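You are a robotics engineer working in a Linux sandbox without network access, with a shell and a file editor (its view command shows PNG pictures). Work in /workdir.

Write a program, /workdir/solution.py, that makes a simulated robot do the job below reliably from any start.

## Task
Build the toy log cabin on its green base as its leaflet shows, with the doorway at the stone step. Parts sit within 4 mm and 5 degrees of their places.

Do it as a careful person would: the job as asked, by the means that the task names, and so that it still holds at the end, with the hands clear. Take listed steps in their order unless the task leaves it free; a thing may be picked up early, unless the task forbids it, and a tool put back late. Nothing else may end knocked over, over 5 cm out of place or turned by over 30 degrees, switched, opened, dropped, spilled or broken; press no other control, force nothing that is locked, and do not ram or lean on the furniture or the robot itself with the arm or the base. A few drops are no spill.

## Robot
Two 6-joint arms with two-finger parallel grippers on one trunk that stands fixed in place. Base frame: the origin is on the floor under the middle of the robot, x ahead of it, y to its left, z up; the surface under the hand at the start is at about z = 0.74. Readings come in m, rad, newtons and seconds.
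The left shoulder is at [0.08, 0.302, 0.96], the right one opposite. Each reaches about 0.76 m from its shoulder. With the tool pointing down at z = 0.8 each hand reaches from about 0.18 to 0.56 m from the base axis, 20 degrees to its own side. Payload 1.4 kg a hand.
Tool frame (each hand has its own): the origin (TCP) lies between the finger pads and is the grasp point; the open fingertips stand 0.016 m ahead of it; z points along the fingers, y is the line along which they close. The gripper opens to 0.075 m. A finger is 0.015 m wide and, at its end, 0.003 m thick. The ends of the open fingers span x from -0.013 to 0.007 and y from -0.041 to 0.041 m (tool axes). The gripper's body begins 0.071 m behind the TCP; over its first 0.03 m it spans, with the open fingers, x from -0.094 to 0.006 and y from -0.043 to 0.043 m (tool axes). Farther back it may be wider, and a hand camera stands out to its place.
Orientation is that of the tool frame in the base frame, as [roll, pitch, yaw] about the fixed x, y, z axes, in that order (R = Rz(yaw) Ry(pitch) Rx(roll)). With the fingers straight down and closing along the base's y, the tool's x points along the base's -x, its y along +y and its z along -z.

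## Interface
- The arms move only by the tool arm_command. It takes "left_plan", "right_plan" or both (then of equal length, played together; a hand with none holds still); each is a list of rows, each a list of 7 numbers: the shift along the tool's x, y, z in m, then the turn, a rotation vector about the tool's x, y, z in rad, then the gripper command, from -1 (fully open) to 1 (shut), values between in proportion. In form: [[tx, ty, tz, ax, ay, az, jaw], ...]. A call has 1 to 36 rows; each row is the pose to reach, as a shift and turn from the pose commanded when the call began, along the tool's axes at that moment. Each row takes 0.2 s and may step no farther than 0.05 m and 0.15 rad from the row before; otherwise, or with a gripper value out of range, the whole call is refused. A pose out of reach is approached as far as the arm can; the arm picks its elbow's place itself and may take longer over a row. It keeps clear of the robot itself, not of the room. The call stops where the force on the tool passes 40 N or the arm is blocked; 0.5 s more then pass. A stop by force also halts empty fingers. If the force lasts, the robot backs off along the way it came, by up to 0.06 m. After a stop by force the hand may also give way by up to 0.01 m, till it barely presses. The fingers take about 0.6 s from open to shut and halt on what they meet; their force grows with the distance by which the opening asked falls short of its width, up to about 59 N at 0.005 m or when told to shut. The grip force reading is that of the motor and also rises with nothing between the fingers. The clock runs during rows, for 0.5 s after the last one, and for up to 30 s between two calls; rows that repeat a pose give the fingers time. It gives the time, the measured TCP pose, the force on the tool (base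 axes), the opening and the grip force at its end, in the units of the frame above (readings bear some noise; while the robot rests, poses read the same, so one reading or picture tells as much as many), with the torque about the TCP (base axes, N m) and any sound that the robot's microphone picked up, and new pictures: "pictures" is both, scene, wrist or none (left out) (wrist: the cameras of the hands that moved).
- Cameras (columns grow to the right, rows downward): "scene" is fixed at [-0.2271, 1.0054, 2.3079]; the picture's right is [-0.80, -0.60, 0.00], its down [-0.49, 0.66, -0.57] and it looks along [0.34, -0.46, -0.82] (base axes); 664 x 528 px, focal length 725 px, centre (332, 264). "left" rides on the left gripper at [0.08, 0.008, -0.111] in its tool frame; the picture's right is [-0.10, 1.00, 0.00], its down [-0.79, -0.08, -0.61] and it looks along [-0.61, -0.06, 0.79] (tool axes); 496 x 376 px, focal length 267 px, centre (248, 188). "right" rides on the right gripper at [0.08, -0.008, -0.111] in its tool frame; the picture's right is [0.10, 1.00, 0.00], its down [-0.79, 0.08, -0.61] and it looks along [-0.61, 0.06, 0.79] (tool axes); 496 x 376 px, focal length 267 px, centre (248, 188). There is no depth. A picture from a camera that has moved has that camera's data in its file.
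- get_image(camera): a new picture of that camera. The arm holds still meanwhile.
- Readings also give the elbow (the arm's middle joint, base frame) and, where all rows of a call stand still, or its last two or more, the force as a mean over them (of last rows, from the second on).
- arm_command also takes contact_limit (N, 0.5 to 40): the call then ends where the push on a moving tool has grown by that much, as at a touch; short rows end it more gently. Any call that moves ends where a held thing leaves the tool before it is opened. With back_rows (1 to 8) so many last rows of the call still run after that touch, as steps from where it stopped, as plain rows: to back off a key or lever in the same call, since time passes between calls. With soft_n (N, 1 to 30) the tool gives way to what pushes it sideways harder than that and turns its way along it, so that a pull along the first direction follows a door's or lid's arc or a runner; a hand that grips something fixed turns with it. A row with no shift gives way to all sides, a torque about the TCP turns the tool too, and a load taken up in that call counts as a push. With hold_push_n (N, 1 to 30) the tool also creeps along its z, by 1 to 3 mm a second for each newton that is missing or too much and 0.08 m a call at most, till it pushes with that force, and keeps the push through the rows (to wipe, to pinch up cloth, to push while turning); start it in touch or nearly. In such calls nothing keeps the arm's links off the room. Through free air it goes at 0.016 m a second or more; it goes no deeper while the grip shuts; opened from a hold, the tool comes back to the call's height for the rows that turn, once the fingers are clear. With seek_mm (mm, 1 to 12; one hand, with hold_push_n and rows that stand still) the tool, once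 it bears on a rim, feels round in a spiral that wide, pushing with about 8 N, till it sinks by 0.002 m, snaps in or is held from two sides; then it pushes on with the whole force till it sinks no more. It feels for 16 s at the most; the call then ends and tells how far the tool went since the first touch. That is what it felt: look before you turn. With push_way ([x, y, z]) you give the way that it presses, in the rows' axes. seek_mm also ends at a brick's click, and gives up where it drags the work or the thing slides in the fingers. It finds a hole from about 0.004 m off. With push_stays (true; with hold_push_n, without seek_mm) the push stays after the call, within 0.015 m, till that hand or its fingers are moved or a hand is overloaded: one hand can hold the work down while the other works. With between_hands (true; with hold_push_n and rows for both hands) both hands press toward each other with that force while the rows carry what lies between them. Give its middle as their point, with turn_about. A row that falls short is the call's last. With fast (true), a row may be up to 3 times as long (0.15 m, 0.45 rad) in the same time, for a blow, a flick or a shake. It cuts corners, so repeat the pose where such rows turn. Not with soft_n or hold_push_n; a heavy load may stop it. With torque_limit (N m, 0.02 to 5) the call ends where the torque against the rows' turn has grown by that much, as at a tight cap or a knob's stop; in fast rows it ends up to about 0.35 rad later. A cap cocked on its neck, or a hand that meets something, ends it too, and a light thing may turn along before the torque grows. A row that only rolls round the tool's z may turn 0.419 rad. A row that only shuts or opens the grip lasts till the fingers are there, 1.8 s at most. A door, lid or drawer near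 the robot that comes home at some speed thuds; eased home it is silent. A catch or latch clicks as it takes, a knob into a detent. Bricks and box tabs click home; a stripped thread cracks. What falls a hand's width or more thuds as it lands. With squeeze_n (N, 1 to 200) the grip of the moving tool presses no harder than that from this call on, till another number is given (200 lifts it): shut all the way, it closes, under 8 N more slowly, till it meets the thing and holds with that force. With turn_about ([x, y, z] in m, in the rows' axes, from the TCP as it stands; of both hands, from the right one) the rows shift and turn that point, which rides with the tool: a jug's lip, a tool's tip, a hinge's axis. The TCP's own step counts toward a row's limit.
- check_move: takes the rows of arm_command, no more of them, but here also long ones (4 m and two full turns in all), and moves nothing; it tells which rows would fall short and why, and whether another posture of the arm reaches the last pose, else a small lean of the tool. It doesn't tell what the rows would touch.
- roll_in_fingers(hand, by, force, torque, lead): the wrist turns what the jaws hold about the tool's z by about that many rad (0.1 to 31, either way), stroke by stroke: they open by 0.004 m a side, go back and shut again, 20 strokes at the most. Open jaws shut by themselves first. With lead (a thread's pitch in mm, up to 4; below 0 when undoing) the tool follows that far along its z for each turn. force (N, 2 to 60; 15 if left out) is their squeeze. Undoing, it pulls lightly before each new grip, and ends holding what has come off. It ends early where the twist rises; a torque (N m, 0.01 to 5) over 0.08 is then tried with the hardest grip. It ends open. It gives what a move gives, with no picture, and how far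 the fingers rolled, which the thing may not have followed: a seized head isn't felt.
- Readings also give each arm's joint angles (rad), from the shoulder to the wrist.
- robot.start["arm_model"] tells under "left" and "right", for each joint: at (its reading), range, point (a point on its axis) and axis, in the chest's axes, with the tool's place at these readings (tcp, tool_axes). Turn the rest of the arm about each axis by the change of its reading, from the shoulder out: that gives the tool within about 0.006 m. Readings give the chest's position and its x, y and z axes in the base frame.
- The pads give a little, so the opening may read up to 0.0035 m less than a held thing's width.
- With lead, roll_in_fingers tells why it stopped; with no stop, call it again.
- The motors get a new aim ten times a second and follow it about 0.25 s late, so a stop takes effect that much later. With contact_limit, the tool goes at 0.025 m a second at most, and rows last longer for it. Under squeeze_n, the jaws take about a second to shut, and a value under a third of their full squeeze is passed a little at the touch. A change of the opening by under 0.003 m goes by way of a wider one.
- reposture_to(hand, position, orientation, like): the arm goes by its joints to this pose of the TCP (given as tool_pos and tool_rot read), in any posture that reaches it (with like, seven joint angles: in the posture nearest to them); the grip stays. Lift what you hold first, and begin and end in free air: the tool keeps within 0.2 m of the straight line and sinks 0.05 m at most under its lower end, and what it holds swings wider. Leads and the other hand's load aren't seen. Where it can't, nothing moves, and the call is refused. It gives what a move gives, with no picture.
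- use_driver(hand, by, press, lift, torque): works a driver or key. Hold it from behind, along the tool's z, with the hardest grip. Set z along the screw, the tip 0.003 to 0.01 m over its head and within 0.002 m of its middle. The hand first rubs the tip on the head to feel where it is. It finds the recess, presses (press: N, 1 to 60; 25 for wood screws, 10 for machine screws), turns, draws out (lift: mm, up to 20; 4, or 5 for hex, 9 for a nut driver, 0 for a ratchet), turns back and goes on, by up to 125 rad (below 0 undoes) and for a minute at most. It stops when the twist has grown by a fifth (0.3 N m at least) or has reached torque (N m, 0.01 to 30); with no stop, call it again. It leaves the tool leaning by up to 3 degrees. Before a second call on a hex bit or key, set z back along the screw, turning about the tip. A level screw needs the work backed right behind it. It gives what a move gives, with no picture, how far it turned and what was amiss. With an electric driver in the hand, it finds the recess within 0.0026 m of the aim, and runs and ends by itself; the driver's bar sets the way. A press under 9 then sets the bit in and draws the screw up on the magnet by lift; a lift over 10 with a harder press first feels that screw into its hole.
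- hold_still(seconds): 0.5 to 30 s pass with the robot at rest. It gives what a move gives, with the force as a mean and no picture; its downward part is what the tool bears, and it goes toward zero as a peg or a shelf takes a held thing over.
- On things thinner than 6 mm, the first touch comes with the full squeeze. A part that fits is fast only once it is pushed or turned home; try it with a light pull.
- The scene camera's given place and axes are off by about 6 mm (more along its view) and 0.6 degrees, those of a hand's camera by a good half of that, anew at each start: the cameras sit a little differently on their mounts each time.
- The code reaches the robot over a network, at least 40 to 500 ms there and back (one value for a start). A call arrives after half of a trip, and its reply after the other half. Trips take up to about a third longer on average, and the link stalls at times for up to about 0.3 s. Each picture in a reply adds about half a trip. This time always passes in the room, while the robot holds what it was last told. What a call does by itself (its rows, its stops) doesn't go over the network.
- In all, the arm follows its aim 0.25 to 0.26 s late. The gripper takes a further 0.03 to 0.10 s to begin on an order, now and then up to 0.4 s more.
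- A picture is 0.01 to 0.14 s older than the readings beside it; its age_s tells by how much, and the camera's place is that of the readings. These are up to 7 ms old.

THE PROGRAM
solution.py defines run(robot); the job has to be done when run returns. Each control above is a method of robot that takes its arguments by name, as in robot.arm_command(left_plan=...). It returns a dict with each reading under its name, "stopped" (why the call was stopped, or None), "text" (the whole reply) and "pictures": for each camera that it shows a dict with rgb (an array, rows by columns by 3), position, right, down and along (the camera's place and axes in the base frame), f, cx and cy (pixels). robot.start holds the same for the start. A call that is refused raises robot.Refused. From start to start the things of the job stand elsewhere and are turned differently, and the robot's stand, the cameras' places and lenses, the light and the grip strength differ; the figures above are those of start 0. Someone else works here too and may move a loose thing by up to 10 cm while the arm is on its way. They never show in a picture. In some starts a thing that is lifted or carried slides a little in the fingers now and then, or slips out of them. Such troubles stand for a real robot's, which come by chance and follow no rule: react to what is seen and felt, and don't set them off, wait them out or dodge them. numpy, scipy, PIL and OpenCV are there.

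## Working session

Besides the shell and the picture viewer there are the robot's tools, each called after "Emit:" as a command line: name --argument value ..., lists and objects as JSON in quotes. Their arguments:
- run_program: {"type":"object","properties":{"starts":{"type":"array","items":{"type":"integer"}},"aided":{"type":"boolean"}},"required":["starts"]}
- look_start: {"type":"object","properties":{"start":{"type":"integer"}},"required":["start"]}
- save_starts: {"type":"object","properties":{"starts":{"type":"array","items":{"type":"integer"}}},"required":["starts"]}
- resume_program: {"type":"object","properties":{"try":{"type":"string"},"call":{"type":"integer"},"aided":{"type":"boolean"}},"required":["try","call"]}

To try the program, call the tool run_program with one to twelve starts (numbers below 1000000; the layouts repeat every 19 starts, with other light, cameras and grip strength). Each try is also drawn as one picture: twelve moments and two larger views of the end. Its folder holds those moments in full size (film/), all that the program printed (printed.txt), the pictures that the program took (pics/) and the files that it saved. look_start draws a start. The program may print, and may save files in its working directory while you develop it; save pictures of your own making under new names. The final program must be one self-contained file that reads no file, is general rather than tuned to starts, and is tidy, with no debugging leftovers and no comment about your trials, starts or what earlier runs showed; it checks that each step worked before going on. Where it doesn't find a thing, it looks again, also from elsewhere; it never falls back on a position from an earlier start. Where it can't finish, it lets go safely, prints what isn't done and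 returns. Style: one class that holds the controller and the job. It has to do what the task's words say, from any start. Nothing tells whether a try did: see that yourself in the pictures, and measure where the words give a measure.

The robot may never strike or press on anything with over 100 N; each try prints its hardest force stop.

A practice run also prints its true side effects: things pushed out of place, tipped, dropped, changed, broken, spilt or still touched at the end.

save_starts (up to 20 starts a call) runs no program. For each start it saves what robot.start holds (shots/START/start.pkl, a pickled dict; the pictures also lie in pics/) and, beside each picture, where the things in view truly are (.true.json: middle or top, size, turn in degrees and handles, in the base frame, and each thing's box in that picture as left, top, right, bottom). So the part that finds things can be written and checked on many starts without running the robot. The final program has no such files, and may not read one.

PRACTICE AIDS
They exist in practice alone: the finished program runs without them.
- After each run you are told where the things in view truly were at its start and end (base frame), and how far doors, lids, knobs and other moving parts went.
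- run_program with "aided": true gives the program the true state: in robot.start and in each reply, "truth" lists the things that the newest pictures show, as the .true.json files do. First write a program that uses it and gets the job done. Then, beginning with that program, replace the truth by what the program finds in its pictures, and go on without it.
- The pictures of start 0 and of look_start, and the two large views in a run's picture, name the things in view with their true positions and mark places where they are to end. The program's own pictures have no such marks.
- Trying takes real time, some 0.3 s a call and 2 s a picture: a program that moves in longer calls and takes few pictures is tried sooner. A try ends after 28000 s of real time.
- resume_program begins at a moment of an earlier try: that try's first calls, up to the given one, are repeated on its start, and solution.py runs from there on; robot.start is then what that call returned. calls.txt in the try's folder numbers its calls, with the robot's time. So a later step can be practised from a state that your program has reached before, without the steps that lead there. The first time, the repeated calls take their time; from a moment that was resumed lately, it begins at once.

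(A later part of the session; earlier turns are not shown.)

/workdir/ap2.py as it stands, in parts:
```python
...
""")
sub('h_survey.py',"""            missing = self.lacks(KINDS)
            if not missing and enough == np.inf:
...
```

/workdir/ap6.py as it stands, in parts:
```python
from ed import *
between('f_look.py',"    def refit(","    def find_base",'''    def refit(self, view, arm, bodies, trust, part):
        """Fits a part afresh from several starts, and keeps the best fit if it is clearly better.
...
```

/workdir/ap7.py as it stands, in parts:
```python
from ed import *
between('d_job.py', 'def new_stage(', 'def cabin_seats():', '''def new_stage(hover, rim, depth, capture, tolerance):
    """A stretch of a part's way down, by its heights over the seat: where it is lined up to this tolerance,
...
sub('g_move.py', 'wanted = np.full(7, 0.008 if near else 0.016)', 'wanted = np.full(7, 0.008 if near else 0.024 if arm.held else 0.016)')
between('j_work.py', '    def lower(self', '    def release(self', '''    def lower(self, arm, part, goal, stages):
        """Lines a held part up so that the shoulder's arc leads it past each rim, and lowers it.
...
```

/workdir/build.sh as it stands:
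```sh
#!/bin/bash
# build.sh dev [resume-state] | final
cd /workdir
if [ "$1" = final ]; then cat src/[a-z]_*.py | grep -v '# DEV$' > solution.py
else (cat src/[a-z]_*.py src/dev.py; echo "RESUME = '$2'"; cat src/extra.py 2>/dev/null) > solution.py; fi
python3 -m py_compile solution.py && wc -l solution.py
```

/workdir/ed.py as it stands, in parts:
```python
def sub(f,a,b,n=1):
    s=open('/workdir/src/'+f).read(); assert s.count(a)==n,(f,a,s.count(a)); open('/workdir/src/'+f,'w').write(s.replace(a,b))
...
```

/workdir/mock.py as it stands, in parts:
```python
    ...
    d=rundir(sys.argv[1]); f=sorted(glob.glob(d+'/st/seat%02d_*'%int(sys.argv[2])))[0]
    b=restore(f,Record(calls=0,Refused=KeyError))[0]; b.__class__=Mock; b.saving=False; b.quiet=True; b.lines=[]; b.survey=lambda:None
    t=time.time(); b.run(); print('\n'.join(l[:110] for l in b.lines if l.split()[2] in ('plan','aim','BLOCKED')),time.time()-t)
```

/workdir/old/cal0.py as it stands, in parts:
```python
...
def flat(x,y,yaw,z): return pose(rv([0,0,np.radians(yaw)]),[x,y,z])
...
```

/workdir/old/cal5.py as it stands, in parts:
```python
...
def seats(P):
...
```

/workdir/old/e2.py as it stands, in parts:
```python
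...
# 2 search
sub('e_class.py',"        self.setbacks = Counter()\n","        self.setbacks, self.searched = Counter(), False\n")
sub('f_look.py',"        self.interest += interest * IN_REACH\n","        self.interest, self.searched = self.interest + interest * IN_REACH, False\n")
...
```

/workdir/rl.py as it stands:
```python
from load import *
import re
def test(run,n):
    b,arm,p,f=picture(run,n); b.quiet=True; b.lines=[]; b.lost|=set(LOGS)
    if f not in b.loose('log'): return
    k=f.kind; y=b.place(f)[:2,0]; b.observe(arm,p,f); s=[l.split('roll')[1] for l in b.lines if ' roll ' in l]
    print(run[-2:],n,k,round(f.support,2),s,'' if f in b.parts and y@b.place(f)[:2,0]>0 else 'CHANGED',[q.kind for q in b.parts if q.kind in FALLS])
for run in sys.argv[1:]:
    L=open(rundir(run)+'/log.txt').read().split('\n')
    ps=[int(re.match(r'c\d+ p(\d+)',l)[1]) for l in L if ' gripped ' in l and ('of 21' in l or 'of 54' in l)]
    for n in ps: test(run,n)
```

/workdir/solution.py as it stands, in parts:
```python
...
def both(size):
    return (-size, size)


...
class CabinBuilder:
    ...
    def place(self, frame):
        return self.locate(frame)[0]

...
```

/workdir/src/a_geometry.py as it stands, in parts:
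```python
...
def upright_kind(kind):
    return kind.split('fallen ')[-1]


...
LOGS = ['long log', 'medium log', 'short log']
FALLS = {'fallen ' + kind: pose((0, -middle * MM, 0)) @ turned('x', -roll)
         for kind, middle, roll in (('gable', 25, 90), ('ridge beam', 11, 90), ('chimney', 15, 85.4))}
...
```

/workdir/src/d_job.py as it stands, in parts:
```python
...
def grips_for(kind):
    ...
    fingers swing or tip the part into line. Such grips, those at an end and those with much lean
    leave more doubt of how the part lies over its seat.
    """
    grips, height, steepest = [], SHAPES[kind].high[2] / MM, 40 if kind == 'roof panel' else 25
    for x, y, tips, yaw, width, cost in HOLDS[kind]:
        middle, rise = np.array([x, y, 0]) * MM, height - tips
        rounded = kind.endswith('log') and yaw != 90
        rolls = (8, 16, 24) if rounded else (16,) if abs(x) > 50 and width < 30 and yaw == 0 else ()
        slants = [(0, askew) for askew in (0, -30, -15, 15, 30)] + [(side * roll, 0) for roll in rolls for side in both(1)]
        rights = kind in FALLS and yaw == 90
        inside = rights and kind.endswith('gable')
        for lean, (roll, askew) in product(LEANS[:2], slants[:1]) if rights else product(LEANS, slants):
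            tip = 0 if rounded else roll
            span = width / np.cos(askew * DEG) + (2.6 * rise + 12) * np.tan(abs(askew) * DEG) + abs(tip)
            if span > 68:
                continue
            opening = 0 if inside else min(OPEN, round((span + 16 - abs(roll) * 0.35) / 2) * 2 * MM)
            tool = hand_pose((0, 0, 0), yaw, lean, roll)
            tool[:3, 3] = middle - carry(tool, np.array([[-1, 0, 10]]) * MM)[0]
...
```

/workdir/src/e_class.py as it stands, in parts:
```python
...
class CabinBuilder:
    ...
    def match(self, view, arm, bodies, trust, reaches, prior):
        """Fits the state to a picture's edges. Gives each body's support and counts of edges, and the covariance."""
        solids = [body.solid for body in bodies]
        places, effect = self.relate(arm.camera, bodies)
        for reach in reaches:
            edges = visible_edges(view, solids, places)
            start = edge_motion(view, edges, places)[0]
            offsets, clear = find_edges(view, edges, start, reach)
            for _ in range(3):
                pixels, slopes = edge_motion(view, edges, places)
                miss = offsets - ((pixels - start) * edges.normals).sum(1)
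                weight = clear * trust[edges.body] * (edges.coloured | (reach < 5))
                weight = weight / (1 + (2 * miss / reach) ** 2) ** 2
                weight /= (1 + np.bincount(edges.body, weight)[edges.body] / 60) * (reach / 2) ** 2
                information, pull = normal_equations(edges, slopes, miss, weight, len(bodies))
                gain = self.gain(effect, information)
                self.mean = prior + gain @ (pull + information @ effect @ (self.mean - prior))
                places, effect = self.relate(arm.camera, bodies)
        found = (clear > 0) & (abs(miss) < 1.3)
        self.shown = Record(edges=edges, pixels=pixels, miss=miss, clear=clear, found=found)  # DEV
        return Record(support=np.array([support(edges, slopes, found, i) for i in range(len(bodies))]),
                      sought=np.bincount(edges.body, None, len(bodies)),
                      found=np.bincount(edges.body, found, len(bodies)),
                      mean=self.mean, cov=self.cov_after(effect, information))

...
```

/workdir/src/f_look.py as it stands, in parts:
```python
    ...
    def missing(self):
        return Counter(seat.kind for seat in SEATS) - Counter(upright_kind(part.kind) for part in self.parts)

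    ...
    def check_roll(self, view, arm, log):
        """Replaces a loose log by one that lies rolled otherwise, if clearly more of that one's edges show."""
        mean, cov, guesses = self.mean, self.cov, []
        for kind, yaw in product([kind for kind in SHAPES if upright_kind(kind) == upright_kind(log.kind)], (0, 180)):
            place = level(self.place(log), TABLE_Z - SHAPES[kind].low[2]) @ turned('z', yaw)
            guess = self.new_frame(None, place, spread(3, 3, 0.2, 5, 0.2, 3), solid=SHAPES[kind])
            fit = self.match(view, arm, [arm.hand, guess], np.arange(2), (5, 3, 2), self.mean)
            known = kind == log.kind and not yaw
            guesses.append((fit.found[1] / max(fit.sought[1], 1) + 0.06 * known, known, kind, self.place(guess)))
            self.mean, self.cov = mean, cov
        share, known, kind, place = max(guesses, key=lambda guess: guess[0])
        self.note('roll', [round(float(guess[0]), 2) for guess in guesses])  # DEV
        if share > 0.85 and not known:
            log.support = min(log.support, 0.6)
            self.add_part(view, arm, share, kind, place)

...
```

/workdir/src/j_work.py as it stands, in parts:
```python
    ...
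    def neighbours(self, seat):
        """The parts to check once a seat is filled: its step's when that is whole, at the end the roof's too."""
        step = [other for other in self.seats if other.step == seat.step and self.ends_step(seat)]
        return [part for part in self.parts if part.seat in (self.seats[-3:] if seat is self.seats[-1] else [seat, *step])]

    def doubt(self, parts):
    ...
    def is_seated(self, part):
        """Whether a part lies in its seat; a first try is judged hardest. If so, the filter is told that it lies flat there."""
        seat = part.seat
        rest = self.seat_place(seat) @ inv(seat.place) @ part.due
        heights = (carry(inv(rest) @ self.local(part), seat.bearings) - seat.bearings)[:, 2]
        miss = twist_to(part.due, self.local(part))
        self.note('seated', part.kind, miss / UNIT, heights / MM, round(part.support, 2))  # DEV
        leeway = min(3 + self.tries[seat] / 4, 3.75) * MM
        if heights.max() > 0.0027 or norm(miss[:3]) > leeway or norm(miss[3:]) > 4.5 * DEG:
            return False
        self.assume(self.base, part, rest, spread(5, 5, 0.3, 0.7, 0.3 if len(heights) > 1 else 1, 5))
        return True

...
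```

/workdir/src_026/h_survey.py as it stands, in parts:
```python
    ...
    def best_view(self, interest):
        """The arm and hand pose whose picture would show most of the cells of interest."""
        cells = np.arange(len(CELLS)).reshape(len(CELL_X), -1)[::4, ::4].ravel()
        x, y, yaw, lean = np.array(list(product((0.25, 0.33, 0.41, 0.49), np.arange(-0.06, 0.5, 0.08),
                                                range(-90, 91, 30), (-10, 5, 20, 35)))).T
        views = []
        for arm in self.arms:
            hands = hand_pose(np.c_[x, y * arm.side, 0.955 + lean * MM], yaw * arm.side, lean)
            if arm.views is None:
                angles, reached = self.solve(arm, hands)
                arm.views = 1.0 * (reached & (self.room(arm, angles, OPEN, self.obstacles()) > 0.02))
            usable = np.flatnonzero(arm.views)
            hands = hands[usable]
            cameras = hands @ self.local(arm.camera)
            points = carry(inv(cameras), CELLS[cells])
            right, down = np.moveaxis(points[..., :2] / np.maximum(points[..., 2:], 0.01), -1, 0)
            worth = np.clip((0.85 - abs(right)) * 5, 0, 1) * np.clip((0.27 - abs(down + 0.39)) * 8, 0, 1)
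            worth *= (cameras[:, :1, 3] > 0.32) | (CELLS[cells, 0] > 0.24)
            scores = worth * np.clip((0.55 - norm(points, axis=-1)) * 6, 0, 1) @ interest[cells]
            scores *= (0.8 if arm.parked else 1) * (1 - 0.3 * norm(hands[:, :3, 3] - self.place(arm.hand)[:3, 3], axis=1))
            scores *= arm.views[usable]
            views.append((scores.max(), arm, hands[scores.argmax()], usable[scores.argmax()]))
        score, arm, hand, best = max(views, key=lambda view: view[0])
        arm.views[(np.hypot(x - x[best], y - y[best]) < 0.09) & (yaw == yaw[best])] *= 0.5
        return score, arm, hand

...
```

```bash
cd /workdir; cat > t.py <<'EOF'
from ed import *
sub('f_look.py','''            known = kind == log.kind and not yaw
            guesses.append((fit.found[1] / max(fit.sought[1], 1) + 0.06 * known, known, kind, self.place(guess)))
''','''            share, known = fit.found[1] / max(fit.sought[1], 1), kind == log.kind and not yaw
            guesses.append((share + 0.08 * (known and share > 0.88), known, kind, self.place(guess)))
''')
sub('f_look.py','if share > 0.85 and not known','if share > 0.82 and not known')
sub('j_work.py','''        """Whether a part lies in its seat; a first try is judged hardest. If so, the filter is told that it lies flat there."""''','''        """Whether a part lies in its seat, judged hardest at first. If so, the filter is told that it lies flat."""''')
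EOF
python3 t.py; ./build.sh final; awk 'length>120 {print FILENAME": "FNR": "length}' solution.py; python3 -m pyflakes solution.py 2>&1 | head; cat src/b_vision.py src/c_arms.py
```

```text
2017 solution.py
solution.py: 839: 123
solution.py: 1140: 121
solution.py: 1547: 122
solution.py: 1915: 123
python3.13: No module named pyflakes


# Vision. A tone is (log red/green, log green/blue, log brightness), with the lit table's
# brightness as zero.

TONES = np.array([(-0.17, -0.05, -0.3), (-0.08, 0.72, -0.3), (0.4, 0.72, -0.2), (0.5, 0.5, -0.8),
                  (1.0, 0.25, -0.7), (0.13, 0.18, -0.8), (0.12, 0.18, 0.1), (0.16, 0.24, -1.1)])
SHADING = np.array([0.06, 0.14, -0.4])
TONE_METRIC = inv(np.outer(SHADING, SHADING) + np.diag([0.06, 0.12, 0.25]) ** 2)
REACHES = (10, 6, 3, 2)


def tone(rgb):
    logs = np.log(rgb + 5)
    return np.stack([logs[..., 0] - logs[..., 1], logs[..., 1] - logs[..., 2],
                     np.log(rgb.mean(-1) + 12)], -1)


def colour_cast(picture):
    """What has to be taken off a camera's tones, judged from the table."""
    tones = tone(cv2.blur(picture['rgb'].astype(np.float32), (5, 5))).reshape(-1, 3)
    table = tones[(tones[:, 0] < -0.08) & (tones[:, 1] < 0.1)]
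    if len(table) < 5000:
        return np.array([0, 0, 4.9])
    lit = table[table[:, 2] >= np.median(table[:, 2])]
    return np.median(lit, 0) - (-0.19, -0.1, 0)


def make_view(picture, cast):
    rgb = picture['rgb'].astype(np.float32)
    a, b, light = np.moveaxis(tone(cv2.GaussianBlur(rgb, (0, 0), 0.7)) - cast, -1, 0)
    labels = np.full(a.shape, GREY, np.uint8)
    labels[a < -0.03 - 0.07 * light] = TABLE
    warm = (a > 0.22 - 0.12 * light) | ((b > 0.33) & (light > -0.4))
    labels[warm] = np.where(b - a + 0.25 * light > 0.08, WOOD, BROWN)[warm]
    labels[(b - 2 * a > 0.5) & (b > 0.3) & (rgb[..., 0] < 248)] = GREEN
    labels[(a > 0.5) & (b < 1.1 * a - 0.4)] = RED
    return Record(rgb=rgb, labels=labels, light=light, focal=picture['f'],
                  centre=np.array([picture['cx'], picture['cy']]), size=np.array(a.shape[::-1]))


def project(view, points):
    return points[..., :2] / np.maximum(points[..., 2:], 0.005) * view.focal + view.centre


def rays(view, pixels):
    return np.c_[(pixels - view.centre) / view.focal, np.ones(len(pixels))]


def ground(view, camera, pixels, height):
    """Where the rays through these pixels meet a level plane."""
    ways = rays(view, pixels) @ camera[:3, :3].T
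    return camera[:3, 3] + ways * ((height - camera[2, 3]) / np.minimum(ways[:, 2:], -0.02))


def sample(image, pixels):
    pixels = (pixels - 0.5).astype(np.float32)
    return cv2.remap(image, pixels[..., 0], pixels[..., 1], cv2.INTER_LINEAR,
                     borderMode=cv2.BORDER_REPLICATE)


def grown(mask, pixels):
    """A mask made wider, or narrower if pixels is negative."""
    disc = cv2.getStructuringElement(cv2.MORPH_ELLIPSE, (2 * abs(pixels) + 1,) * 2)
    return (cv2.dilate if pixels > 0 else cv2.erode)(mask.astype(np.uint8), disc) > 0


def silhouette(view, solid, place):
    """The pixels that a shape covers. Here and below, places are in the camera's frame."""
    mask = np.zeros(view.labels.shape, np.uint8)
    for part in solid.pieces:
        corners = carry(place, part.corners)
        if corners[:, 2].max() > 0.02:
            hull = cv2.convexHull(((project(view, corners) - 0.5) * 8).astype(np.int32))
            cv2.fillConvexPoly(mask, hull, 1, shift=3)
    return mask > 0


def behind_robot(view, camera):
    """The pixels in which the robot's own shoulder plate shows."""
    ways = rays(view, np.argwhere(view.labels >= 0)[:, ::-1] + 0.5) @ camera[:3, :3].T
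    sides = np.array([SHAPES['robot'].low, SHAPES['robot'].high]) - camera[:3, 3]
    one, other = sides[..., None] / (ways.T + 1e-12)
    entry = np.minimum(one, other).max(0)
    return ((entry > 0) & (entry < np.maximum(one, other).min(0))).reshape(view.labels.shape)


def cast_rays(view, solids, places, pixels):
    """Depth, shape, colour and normal of what lies nearest behind each pixel."""
    ways, count = rays(view, pixels), len(pixels)
    depth, owner = np.full(count, 9.0), np.full(count, -1)
    colour, normal = np.full(count, TABLE), np.zeros((count, 3))

    def within(among, corners):
        box = project(view, corners)
        return among[((pixels[among] >= box.min(0)) & (pixels[among] <= box.max(0))).all(1)]

    for i, (solid, place) in enumerate(zip(solids, places)):
        near = within(np.arange(count), carry(place, solid.corners))
        eye = inv(place)[:3, 3]
        for part in solid.pieces if len(near) else ():
            k = within(near, carry(place, part.corners))
            if not len(k):
                continue
            normals = part.normals @ place[:3, :3].T
            slope = ways[k] @ normals.T + 1e-12
            crossing = (part.offsets - part.normals @ eye) / slope
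            entries = np.where(slope < 0, crossing, -9)
            entry = entries.max(1)
            hit = (entry > 0.01) & (entry < depth[k]) & (entry < np.where(slope > 0, crossing, 9).min(1))
            k = k[hit]
            depth[k], owner[k], colour[k] = entry[hit], i, part.colour
            normal[k] = normals[entries[hit].argmax(1)]
    return depth, owner, colour, normal


def edge_points(view, solid, place, spacing):
    """Points along the contours and creases that face the camera, and their normals in the picture."""
    start, end, one, other = np.moveaxis(solid.edges, 1, 0)
    to_eye = inv(place)[:3, 3] - start
    first, second = (to_eye * one).sum(1) > 0, (to_eye * other).sum(1) > 0
    depth = carry(place, (start + end) / 2)[:, 2]
    shown = np.flatnonzero((first != second) | (first & ((one * other).sum(1) < 0.7)))
    length = norm(end - start, axis=1)[shown] * view.focal / np.maximum(depth[shown], 0.06)
    counts = (length / spacing + shown * 0.618 % 1).astype(int)
    edge = np.repeat(shown, counts)
    along = (np.arange(len(edge)) - np.repeat(counts.cumsum() - counts, counts) + 0.5) / np.repeat(counts, counts)
    points = start[edge] + along[:, None] * (end - start)[edge]
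    seen = carry(place, points)
    pixels = project(view, seen)
    way = project(view, carry(place, points + MM * unit(end - start)[edge])) - pixels
    keep = ((seen[:, 2] > 0.03) & (pixels > 4).all(1) & (pixels < view.size - 4).all(1)
            & (norm(way, axis=1) * seen[:, 2] > 0.35 * MM * view.focal))
    return points[keep], seen[keep], unit(way[keep])[:, ::-1] * [-1, 1]


def visible_edges(view, solids, places):
    """The edge points that nothing hides, with the colours expected on their two sides."""
    found = [edge_points(view, solid, place, 3) for solid, place in zip(solids, places)]
    body = np.repeat(np.arange(len(found)), [len(f[0]) for f in found])
    points, seen, normals = (np.concatenate(x) for x in zip(*found))
    pixels = project(view, seen)
    probes = np.vstack([pixels + step * normals for step in (-0.15, 0.15, -2.2, 2.2)])
    depth, owner, colour, normal = (x.reshape(4, len(body), *x.shape[1:])
                                    for x in cast_rays(view, solids, places, probes))

    def same(i, j):
        return (colour[i] == colour[j]) & ((normal[i] * normal[j]).sum(1) > 0.7)

    ahead = seen[:, 2] - depth[:2]
    shown = (ahead * abs((normal[:2] * unit(seen)).sum(-1)) < 0.4 * MM).all(0) & (owner[:2] == body).any(0)
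    step = ~same(0, 1) | (owner[0] != owner[1]) | (abs(depth[0] - depth[1]) > 3 * MM)
    alone = np.where(colour[0] != colour[1], (colour[:2] == colour[2:]).all(0), same(0, 2) & same(1, 3))
    on_finger = (colour == FINGER).any(0)
    finger_rim = (body == 0) & (colour[0] != colour[1])
    keep = shown & step & alone & (colour != HIDDEN).all(0) & (~on_finger | finger_rim)
    keep &= ~view.blocked[tuple(pixels.astype(int).T[::-1])]
    for side, step in enumerate(both(7)):
        x, y = np.clip(pixels + step * normals, 0, view.size - 1).astype(int).T
        backdrop = finger_rim & (colour[side] == TABLE) & (view.labels[y, x] != GREY)
        colour[side, backdrop] = view.labels[y, x][backdrop]
    contrast = TONES[colour[1, keep]] - TONES[colour[0, keep]]
    gap = (contrast @ TONE_METRIC * contrast).sum(1)
    return Record(body=body[keep], points=points[keep], normals=normals[keep], coloured=gap > 9,
                  outward=(1.0 * (owner[0] == body) - (owner[1] == body))[keep],
                  filter=contrast @ TONE_METRIC / np.maximum(gap, 1)[:, None])


def find_edges(view, edges, pixels, reach):
    """How far along its normal each edge lies from the given pixel, and how clear it is (0 to 1)."""
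    steps = np.arange(-reach - 3, reach + 3.1, 0.5)
    lines = pixels[:, None] + steps[:, None] * edges.normals[:, None]
    along = edges.normals[:, None, ::-1] * [1, -1]
    profile = sum(sample(view.rgb, lines + side * along) for side in (-1, 0, 1)) / 3
    tones = tone(profile)
    change = tones[:, 4:] - tones[:, :-4]
    rise = np.where(edges.coloured[:, None], (change * edges.filter[:, None]).sum(-1),
                    1.5 * abs(change[..., 2]))
    rise, left, right, offsets = rise[:, 4:-4], rise[:, 3:-5], rise[:, 5:-3], steps[6:-6]
    rise = np.where((rise >= right) & (rise > left), rise, 0)
    best = (np.minimum(rise, 0.6) * np.exp(-(offsets / reach) ** 2)).argmax(1)
    row = np.arange(len(best))

    # The edge lies where the colour is an even mix of the colours on its two sides.
    window = profile[row[:, None], best[:, None] + 6 + np.arange(-4, 5)]
    mix = (window[:, :1] + window[:, -1:]) / 2
    level = np.where(edges.coloured[:, None], ((tone(window) - tone(mix)) * edges.filter[:, None]).sum(-1),
                     ((window - mix) * (window[:, -1:] - mix)).sum(-1))
    crosses = (level[:, :-1] <= 0) & (level[:, 1:] > 0)
    k = np.where(crosses, abs(np.arange(8) - 3.5), 9).argmin(1)
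    share = level[row, k] / np.minimum(level[row, k] - level[row, k + 1], -1e-9)
    clear = np.clip((rise[row, best] - 0.12) / 0.25, 0, 1) * crosses.any(1)
    return np.where(clear > 0, offsets[best] + (k - 4 + share) / 2, 0), clear


def edge_motion(view, edges, places):
    """The pixel of each edge point, and how a twist of its body moves it along its normal."""
    frames = places[edges.body]
    seen = carry(frames, edges.points[:, None])[:, 0]
    slope = np.c_[edges.normals, -(edges.normals * seen[:, :2]).sum(1) / seen[:, 2]] * view.focal / seen[:, 2:]
    slope = (slope[:, None] @ frames[:, :3, :3])[:, 0]
    return project(view, seen), np.c_[slope, np.cross(edges.points, slope)]


def overlap(view, worth, corners, places):
    """The sum of worth under the convex outline of these corners, for each of several places."""
    sums = []
    for outline in np.clip(project(view, carry(places, corners)) - 0.5, -2000, 2000):
        low = np.clip(outline.min(0).astype(int), 0, view.size - 1)
        high = np.clip(outline.max(0).astype(int) + 2, low + 1, view.size)
        mask = np.zeros((high - low)[::-1], np.uint8)
        cv2.fillConvexPoly(mask, cv2.convexHull(((outline - low) * 8).astype(np.int32)), 1, shift=3)
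        sums.append(np.vdot(worth[low[1]:high[1], low[0]:high[0]], mask))
    return np.array(sums)


def climb(view, worth, corners, place, steps):
    """Moves a shape by ever smaller twists for as long as its overlap grows."""
    steps = np.vstack([np.zeros(6), steps, -steps])
    for scale in (1, 0.5, 0.25, 0.12):
        for _ in range(15):
            places = moved(place, steps * scale)
            scores = overlap(view, worth, corners, places)
            place = places[scores.argmax()]
            if scores.argmax() == 0:
                break
    return scores.max(), place


def colour_worth(view, colour, unknown):
    """How much each pixel speaks for a thing of this colour lying there."""
    table = np.full(HIDDEN, -1, np.float32)
    if colour in (WOOD, BROWN):
        table[[WOOD, BROWN]] = 0.5
    elif colour == GREEN:
        table[[WOOD, BROWN, RED, GREY]] = 0
    table[colour] = 1
    return table[view.labels] * ~unknown


def recognise(view, camera, blob, unknown, kinds):
    """The kind of loose part that covers a blob best: its share of the blob, its name and its pose."""
    outside = np.where(view.labels == GREY, -0.1, 1) * ~grown(blob, 1)
    worth = (np.where(blob, 1, -outside) * ~unknown).astype(np.float32)
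    pixels = np.argwhere(blob)[:, ::-1] + 0.5
    guesses = []
    for kind in kinds:
        solid = SHAPES[kind]
        middle = solid.bulk.mean(0)
        centre = ground(view, camera, pixels, TABLE_Z - solid.low[2] + middle[2]).mean(0)
        places = inv(camera) @ pose(centre) @ turned('z', np.arange(0, 360 / len(solid.symmetries), 10)) @ pose(-middle)
        place = places[overlap(view, worth, solid.bulk, places).argmax()]
        score, place = climb(view, worth, solid.bulk, place, np.diag(spread(6, 6, 0, 0, 0, 5))[[0, 1, 5]])
        hue = (view.labels[blob] == solid.colour).mean()
        fits = carry(camera @ place, solid.bulk)[:, 0].min() > TABLE_FRONT
        guesses.append((fits * score / len(pixels) - 0.1 * (1 - hue), kind, camera @ place))
    return max(guesses, key=lambda guess: guess[0])


def recognise_base(view, camera, unknown):
    """The base's place in the camera's frame; its sills and its step tell which way round it lies."""
    solid, worth = SHAPES['base'], colour_worth(view, GREEN, unknown)
    green = grown(grown((view.labels == GREEN) & ~unknown, -3), 3)
    centre = np.median(ground(view, camera, np.argwhere(green)[:, ::-1], TABLE_Z + 0.02), 0) - 0.02 * UP
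    grid = np.argwhere(~unknown[::3, ::3]) * 3
    labels, guesses = view.labels[tuple(grid.T)], []
    for place in inv(camera) @ pose(centre) @ turned('z', np.arange(0, 360, 30)):
        place = climb(view, worth, solid.bulk, place, np.diag(spread(20, 20, 0, 0, 0, 8))[[0, 1, 5]])[1]
        place = climb(view, worth, solid.bulk, place, np.diag(spread(6, 6, 6, 2, 2, 2)))[1]
        colours = cast_rays(view, [solid], [place], grid[:, ::-1] + 0.5)[2]
        guesses.append((((colours == GREEN) != (labels == GREEN)).sum() / max((colours == GREEN).sum(), 1), place))
    return min(guesses, key=lambda guess: guess[0])


def support(edges, slopes, found, body):
    """The share of a body's edges that were found, for the way of moving where it is least."""
    mine = edges.body == body
    rows = slopes[mine] * spread(1, 1, 1, 1, 1, 1) * np.where(edges.coloured[mine], 1, 0.4)[:, None]
    every, some = (rows.T @ (rows * share) + 10 * np.eye(6) for share in (1, found[mine, None]))
    return np.linalg.eigvals(inv(every) @ some).real.min() * min(mine.sum() / 20, 1)


def is_gone(absence, backing):
    """Whether so much ground shows in a body's outline, and so few of its edges, that it isn't there."""
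    return (absence > 0.2 + 0.3 * backing) & (backing < 0.7)


def normal_equations(edges, slopes, miss, weight, count):
    """Least squares for the twists of all bodies. Blur may make each outline a little fat or thin."""
    information, pull = np.zeros((count, 6, count, 6)), np.zeros((count, 6))
    terms = np.c_[slopes, miss, edges.outward]
    for body in range(count):
        mine = edges.body == body
        sums = terms[mine].T @ (terms * weight[:, None])[mine]
        sums -= np.outer(sums[7], sums[7]) / (sums[7, 7] + 0.25 ** -2)
        information[body, :, body], pull[body] = sums[:6, :6], sums[:6, 6]
    return information.reshape(6 * count, -1), pull.ravel()


# The arms. Their readings list seven joints, of which six move.

JOINTS = [0, 1, 3, 4, 5, 6]
DOWN = turned('y', 180)
STRIDE, CREEP = 0.042, 0.009
LEAST_BEND, TRAVEL_BEND = 0.55, 0.8
SHOULDER, FOLD = np.eye(6)[1], np.array([0, -0.5, 1, -0.5, 0, 0])
SIGHT = np.linspace((70, 0, -95, 5), (20, 0, -20, 5), 4) * MM
SAG = np.array([1, 4, 3, 0, 0, 0]) * 1e-3
PLAY = np.array([2, 3, 0.5, 6, 5, 13]) * 1e-3
DRIFT = np.array([3, 3, 4, 6, 6, 7]) * 1e-3
ARM_ERRORS = np.r_[[0.04] * 6, [1e-4, 0.02, 0.02, 0.04, 0.04, 1e-4], PLAY / 3 + 1e-3, DRIFT]


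def squared_up(columns, position):
    left, _, right = np.linalg.svd(columns)
    result = pose(position)
    result[:3, :3] = left @ right
    return result


def arm_chain(start, name):
    model = start['arm_model'][name]
    chest = squared_up(np.transpose(start['chest axes']), start['chest position'])
    at, limits, points, axes = (np.array(model[key])[JOINTS] for key in ('at', 'range', 'point', 'axis'))
    points, axes = carry(chest, points), unit(axes @ chest[:3, :3].T)
    screws = np.zeros((6, 4, 4))
    screws[:, :3, :3], screws[:, :3, 3] = skew(axes), np.cross(points, axes)
    return Record(at=at, limits=limits + [0.1, -0.1], points=points, axes=axes, screws=screws,
                  tool=chest @ squared_up(np.transpose(model['tool_axes']), model['tcp']))


def camera_mount(side):
    return squared_up([[-0.0977 * side, -0.7865, -0.6098], [0.9952, -0.0772 * side, -0.0599 * side],
                       [0, -0.6128, 0.7903]], [0.0804, 0.0077 * side, -0.1103])


def forward(chain, angles):
    """The tool's pose, its twist for each joint's turn (as columns), and a point on each joint."""
    turn = (angles - chain.at)[..., None, None]
    turns = np.eye(4) + np.sin(turn) * chain.screws + (1 - np.cos(turn)) * (chain.screws @ chain.screws)
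    links = np.stack(list(accumulate(np.moveaxis(turns, -3, 0), np.matmul)), -3)
    tool = links[..., -1, :, :] @ chain.tool
    points = carry(links, chain.points[:, None])[..., 0, :]
    axes = (links[..., :3, :3] @ chain.axes[..., None])[..., 0]
    shifts = np.cross(axes, tool[..., None, :3, 3] - points)
    twists = np.concatenate([shifts @ tool[..., :3, :3], axes @ tool[..., :3, :3]], -1)
    return tool, np.swapaxes(twists, -1, -2), points


def joint_limits(chain, bend=LEAST_BEND):
    """The lowest and highest angles to use. With its elbow nearly straight an arm swings."""
    return np.maximum(chain.limits[:, 0], [-9, -9, bend, -9, -9, -9]), chain.limits[:, 1]


def inverse(chain, goals, bend):
    """The joint angles that come nearest to each tool pose, and whether they reach it."""
    layout, goals = goals.shape[:-2], goals.reshape(-1, 4, 4)
    low, high = joint_limits(chain, bend)
    way = goals[:, :2, 3] - chain.points[0, :2]
    angles = np.tile([0, 0.7, 1.4, 0.8, 1.57, 0], (len(goals), 1))
    angles[:, 0] = np.arctan2(way[:, 1], way[:, 0]) * chain.axes[0, 2]
    weights = np.array([1, 1, 1, 0.3, 0.3, 0.3])
    busy, misses = np.arange(len(goals)), np.zeros((len(goals), 6))
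    for _ in range(24):
        tool, twists, _ = forward(chain, angles[busy])
        misses[busy] = twist_to(tool, goals[busy]) * weights
        rows, miss = np.swapaxes(twists, 1, 2) * weights, misses[busy, :, None]
        rows *= np.where((rows @ miss)[..., 0] > 0, angles[busy] < high, angles[busy] > low)[..., None]
        step = np.linalg.solve(rows @ np.swapaxes(rows, 1, 2) + 2e-4 * np.eye(6), rows @ miss)[..., 0]
        size = abs(step).max(1)
        angles[busy] = np.clip(angles[busy] + step / np.maximum(1, size[:, None] / 0.4), low, high)
        busy = busy[size > 1e-4]
    return angles.reshape(*layout, 6), norm(misses, axis=1).reshape(layout) < 0.3 * MM


def joint_readings(chain, reply, name):
    """An arm's joint angles, refined by the finer reading of its tool's pose."""
    angles = np.array(reply[name + '_joint angles'])[JOINTS]
    roll, pitch, yaw = pose(turn=np.diag(reply[name + '_tool_rot']))
    tool, twists, _ = forward(chain, angles)
    miss = twist_to(tool, pose(reply[name + '_tool_pos']) @ yaw @ pitch @ roll)
    rows = twists.T * [60, 60, 60, 1.5, 1.5, 1.5]
    return angles + np.linalg.solve(rows @ twists + np.eye(6), rows @ miss)


def dead_band(chain, angles):
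    """How far a command has to lead each joint to move it. Friction grows with the load."""
    points = forward(chain, angles)[2][:, :2]
    return np.r_[5, 62 * norm(points[4] - points[1:3], axis=1), 17.5, 15.5, 13.5] * 1e-3


def jitter(angles):
    """How far each joint is apt to miss a small move."""
    return np.array([2.3, 6, 14 / min(angles[2], 1.6) ** 2, 3.5, 2.2, 2]) * 1e-3


def joint_steps(chain, start, end, step):
    """Joint angles from start to end, so close that the tool steps no farther than a row may."""
    speeds = forward(chain, np.linspace(start, end, 5))[1] @ (end - start)
    rows = max(norm(speeds[:, :3], axis=1).max() / step, norm(speeds[:, 3:], axis=1).max() / 0.14,
               abs(end - start)[2] / (0.14 * start[2] * end[2]))
    return list(np.linspace(start, end, int(rows + 0.99) + 1)[1:])


def error_terms(chain, angles, lag):
    """How each joint's offset, sag, backlash and drift add to its reading."""
    tool, twists, _ = forward(chain, angles)
    return np.hstack([np.eye(6), np.diag(tool[2, :3] @ twists[:3]), -np.diag(lag), np.eye(6)])


def hand_pose(position, yaw, lean=0, roll=0):
    """A tool pose; at zero angles it points down with its camera toward -x. It leans toward +x."""
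    return pose(position) @ turned('z', yaw) @ turned('x', roll) @ turned('y', -np.asarray(lean)) @ DOWN


def carry_balls(frames, balls):
    """Like carry, for balls (x, y, z, radius)."""
    points = carry(frames, balls[..., :3])
    return np.concatenate([points, np.broadcast_to(balls[..., 3:], (*points.shape[:-1], 1))], -1)


def part_balls(solid):
    """Points spread over the box round a part, as balls of no size."""
    x, y, z = zip(solid.low, solid.high)
    return np.array([(*point, 0) for point in product(np.linspace(*x, 9), np.linspace(*y, 3), z)])


def room_between(clouds, obstacles):
    """For several clouds of balls, the gap between each ball and the nearest (shape, pose)."""
    gaps = np.full(clouds.shape[:2], 0.05)
    low, high = (clouds[..., :3] - clouds[..., 3:]).min(1), (clouds[..., :3] + clouds[..., 3:]).max(1)
    for solid, place in obstacles:
        corners = carry(place, solid.corners)
        near = ((corners.max(0) + 0.03 > low) & (corners.min(0) - 0.03 < high)).all(1)
        local = carry(inv(place), clouds[near, :, :3])
        for hull in solid.hulls:
            gaps[near] = np.minimum(gaps[near], -depth_in(hull, local) - clouds[near, :, 3])
    return gaps
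```

```bash
cd /workdir; for n in 839 1140 1547 1915; do sed -n ${n}p solution.py; done; cat > t.py <<'EOF'
from ed import *
sub('d_job.py','''        slants = [(0, askew) for askew in (0, -30, -15, 15, 30)] + [(side * roll, 0) for roll in rolls for side in both(1)]
''','''        slants = [(0, askew) for askew in (0, -30, -15, 15, 30)]
        slants += [(side * roll, 0) for roll in rolls for side in both(1)]
''')
sub('e_class.py',"Gives each body's support and counts of edges, and the covariance.","Gives each body's support and edge counts, and the covariance.")
sub('h_survey.py','''            scores *= (0.8 if arm.parked else 1) * (1 - 0.3 * norm(hands[:, :3, 3] - self.place(arm.hand)[:3, 3], axis=1))
            scores *= arm.views[usable]
''','''            scores *= 1 - 0.3 * norm((hands - self.place(arm.hand))[:, :3, 3], axis=1)
            scores *= arm.views[usable] * (0.8 if arm.parked else 1)
''')
sub('j_work.py','''        return [part for part in self.parts if part.seat in (self.seats[-3:] if seat is self.seats[-1] else [seat, *step])]
''','''        seats = self.seats[-3:] if seat is self.seats[-1] else [seat, *step]
        return [part for part in self.parts if part.seat in seats]
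''')
EOF
python3 t.py; ./build.sh final;  awk 'length>120 {print FILENAME": "FNR": "length}' solution.py; sed -i 's/b.survey=lambda:None/b.survey=lambda:None; b.tries=Counter()/' mock.py; timeout 300 python3 mock.py 026_start74 12 | tail -8; ./build.sh dev; for d in runs/025_* runs/026_*; do case $d in *82|*75) ;; *) rm -rf $d/st $d/pics $d/film;; esac; done; du -sh runs; rm -rf src_028; cp -r src src_028
```

```text
        slants = [(0, askew) for askew in (0, -30, -15, 15, 30)] + [(side * roll, 0) for roll in rolls for side in both(1)]
        return [kind for kind in FALLS if upright_kind(kind) in self.lost & set(self.missing()) & set(kinds) - set(LOGS)]
            scores *= (0.8 if arm.parked else 1) * (1 - 0.3 * norm(hands[:, :3, 3] - self.place(arm.hand)[:3, 3], axis=1))
        return [part for part in self.parts if part.seat in (self.seats[-3:] if seat is self.seats[-1] else [seat, *step])]
2019 solution.py
solution.py: 1141: 121
c0 p108 plan gable right 0.0 [0.328, -0.444] (-14, 0, 0, 0, 0, 0) seat 12
c12 p108 plan gable right 0.2 [0.24, -0.46] (-14, 0, 0, 0, 0, 0) seat 13
c24 p108 plan ridge beam left 0.0 [0.545, 0.116] (-14, 0, 0, 10, 0, 0) seat 14
c39 p108 plan roof panel right 1.2 [0.413, -0.251] (0, 0, 90, 30, 0, 0) seat 15
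c51 p108 plan roof panel right 0.0 [0.541, -0.273] (0, 0, 90, 10, 0, 0) seat 16
c63 p108 plan chimney left 0.0 [0.418, 0.437] (0, 0, 0, 0, 0, 0) seat 17 3.1146817207336426
2137 solution.py
2.1G	runs
```

```bash
cd /workdir; cat > t.py <<'EOF'
from ed import *
sub('f_look.py','''        return [kind for kind in FALLS if upright_kind(kind) in self.lost & set(self.missing()) & set(kinds) - set(LOGS)]
''','''        gone = self.lost & set(self.missing()) & set(kinds) - set(LOGS)
        return [kind for kind in FALLS if upright_kind(kind) in gone]
''')
EOF
python3 t.py; ./build.sh dev; rm -rf src_028; cp -r src src_028; python3 rl.py 027_start82 | cut -c1-140
```

```text
2138 solution.py
82 118 half fallen long log 0.97 [' [0.9, 0.89, 0.78, 0.52, 0.85, 0.97]'] CHANGED ['half fallen long log']
82 126 fallen long log 0.93 [' [0.78, 0.78, 1.05, 0.75, 0.73, 0.85]']  ['fallen long log']
82 133 long log 0.6 [' [0.85, 0.85, 0.66, 0.67, 0.78, 0.97]'] CHANGED ['half fallen long log']
```

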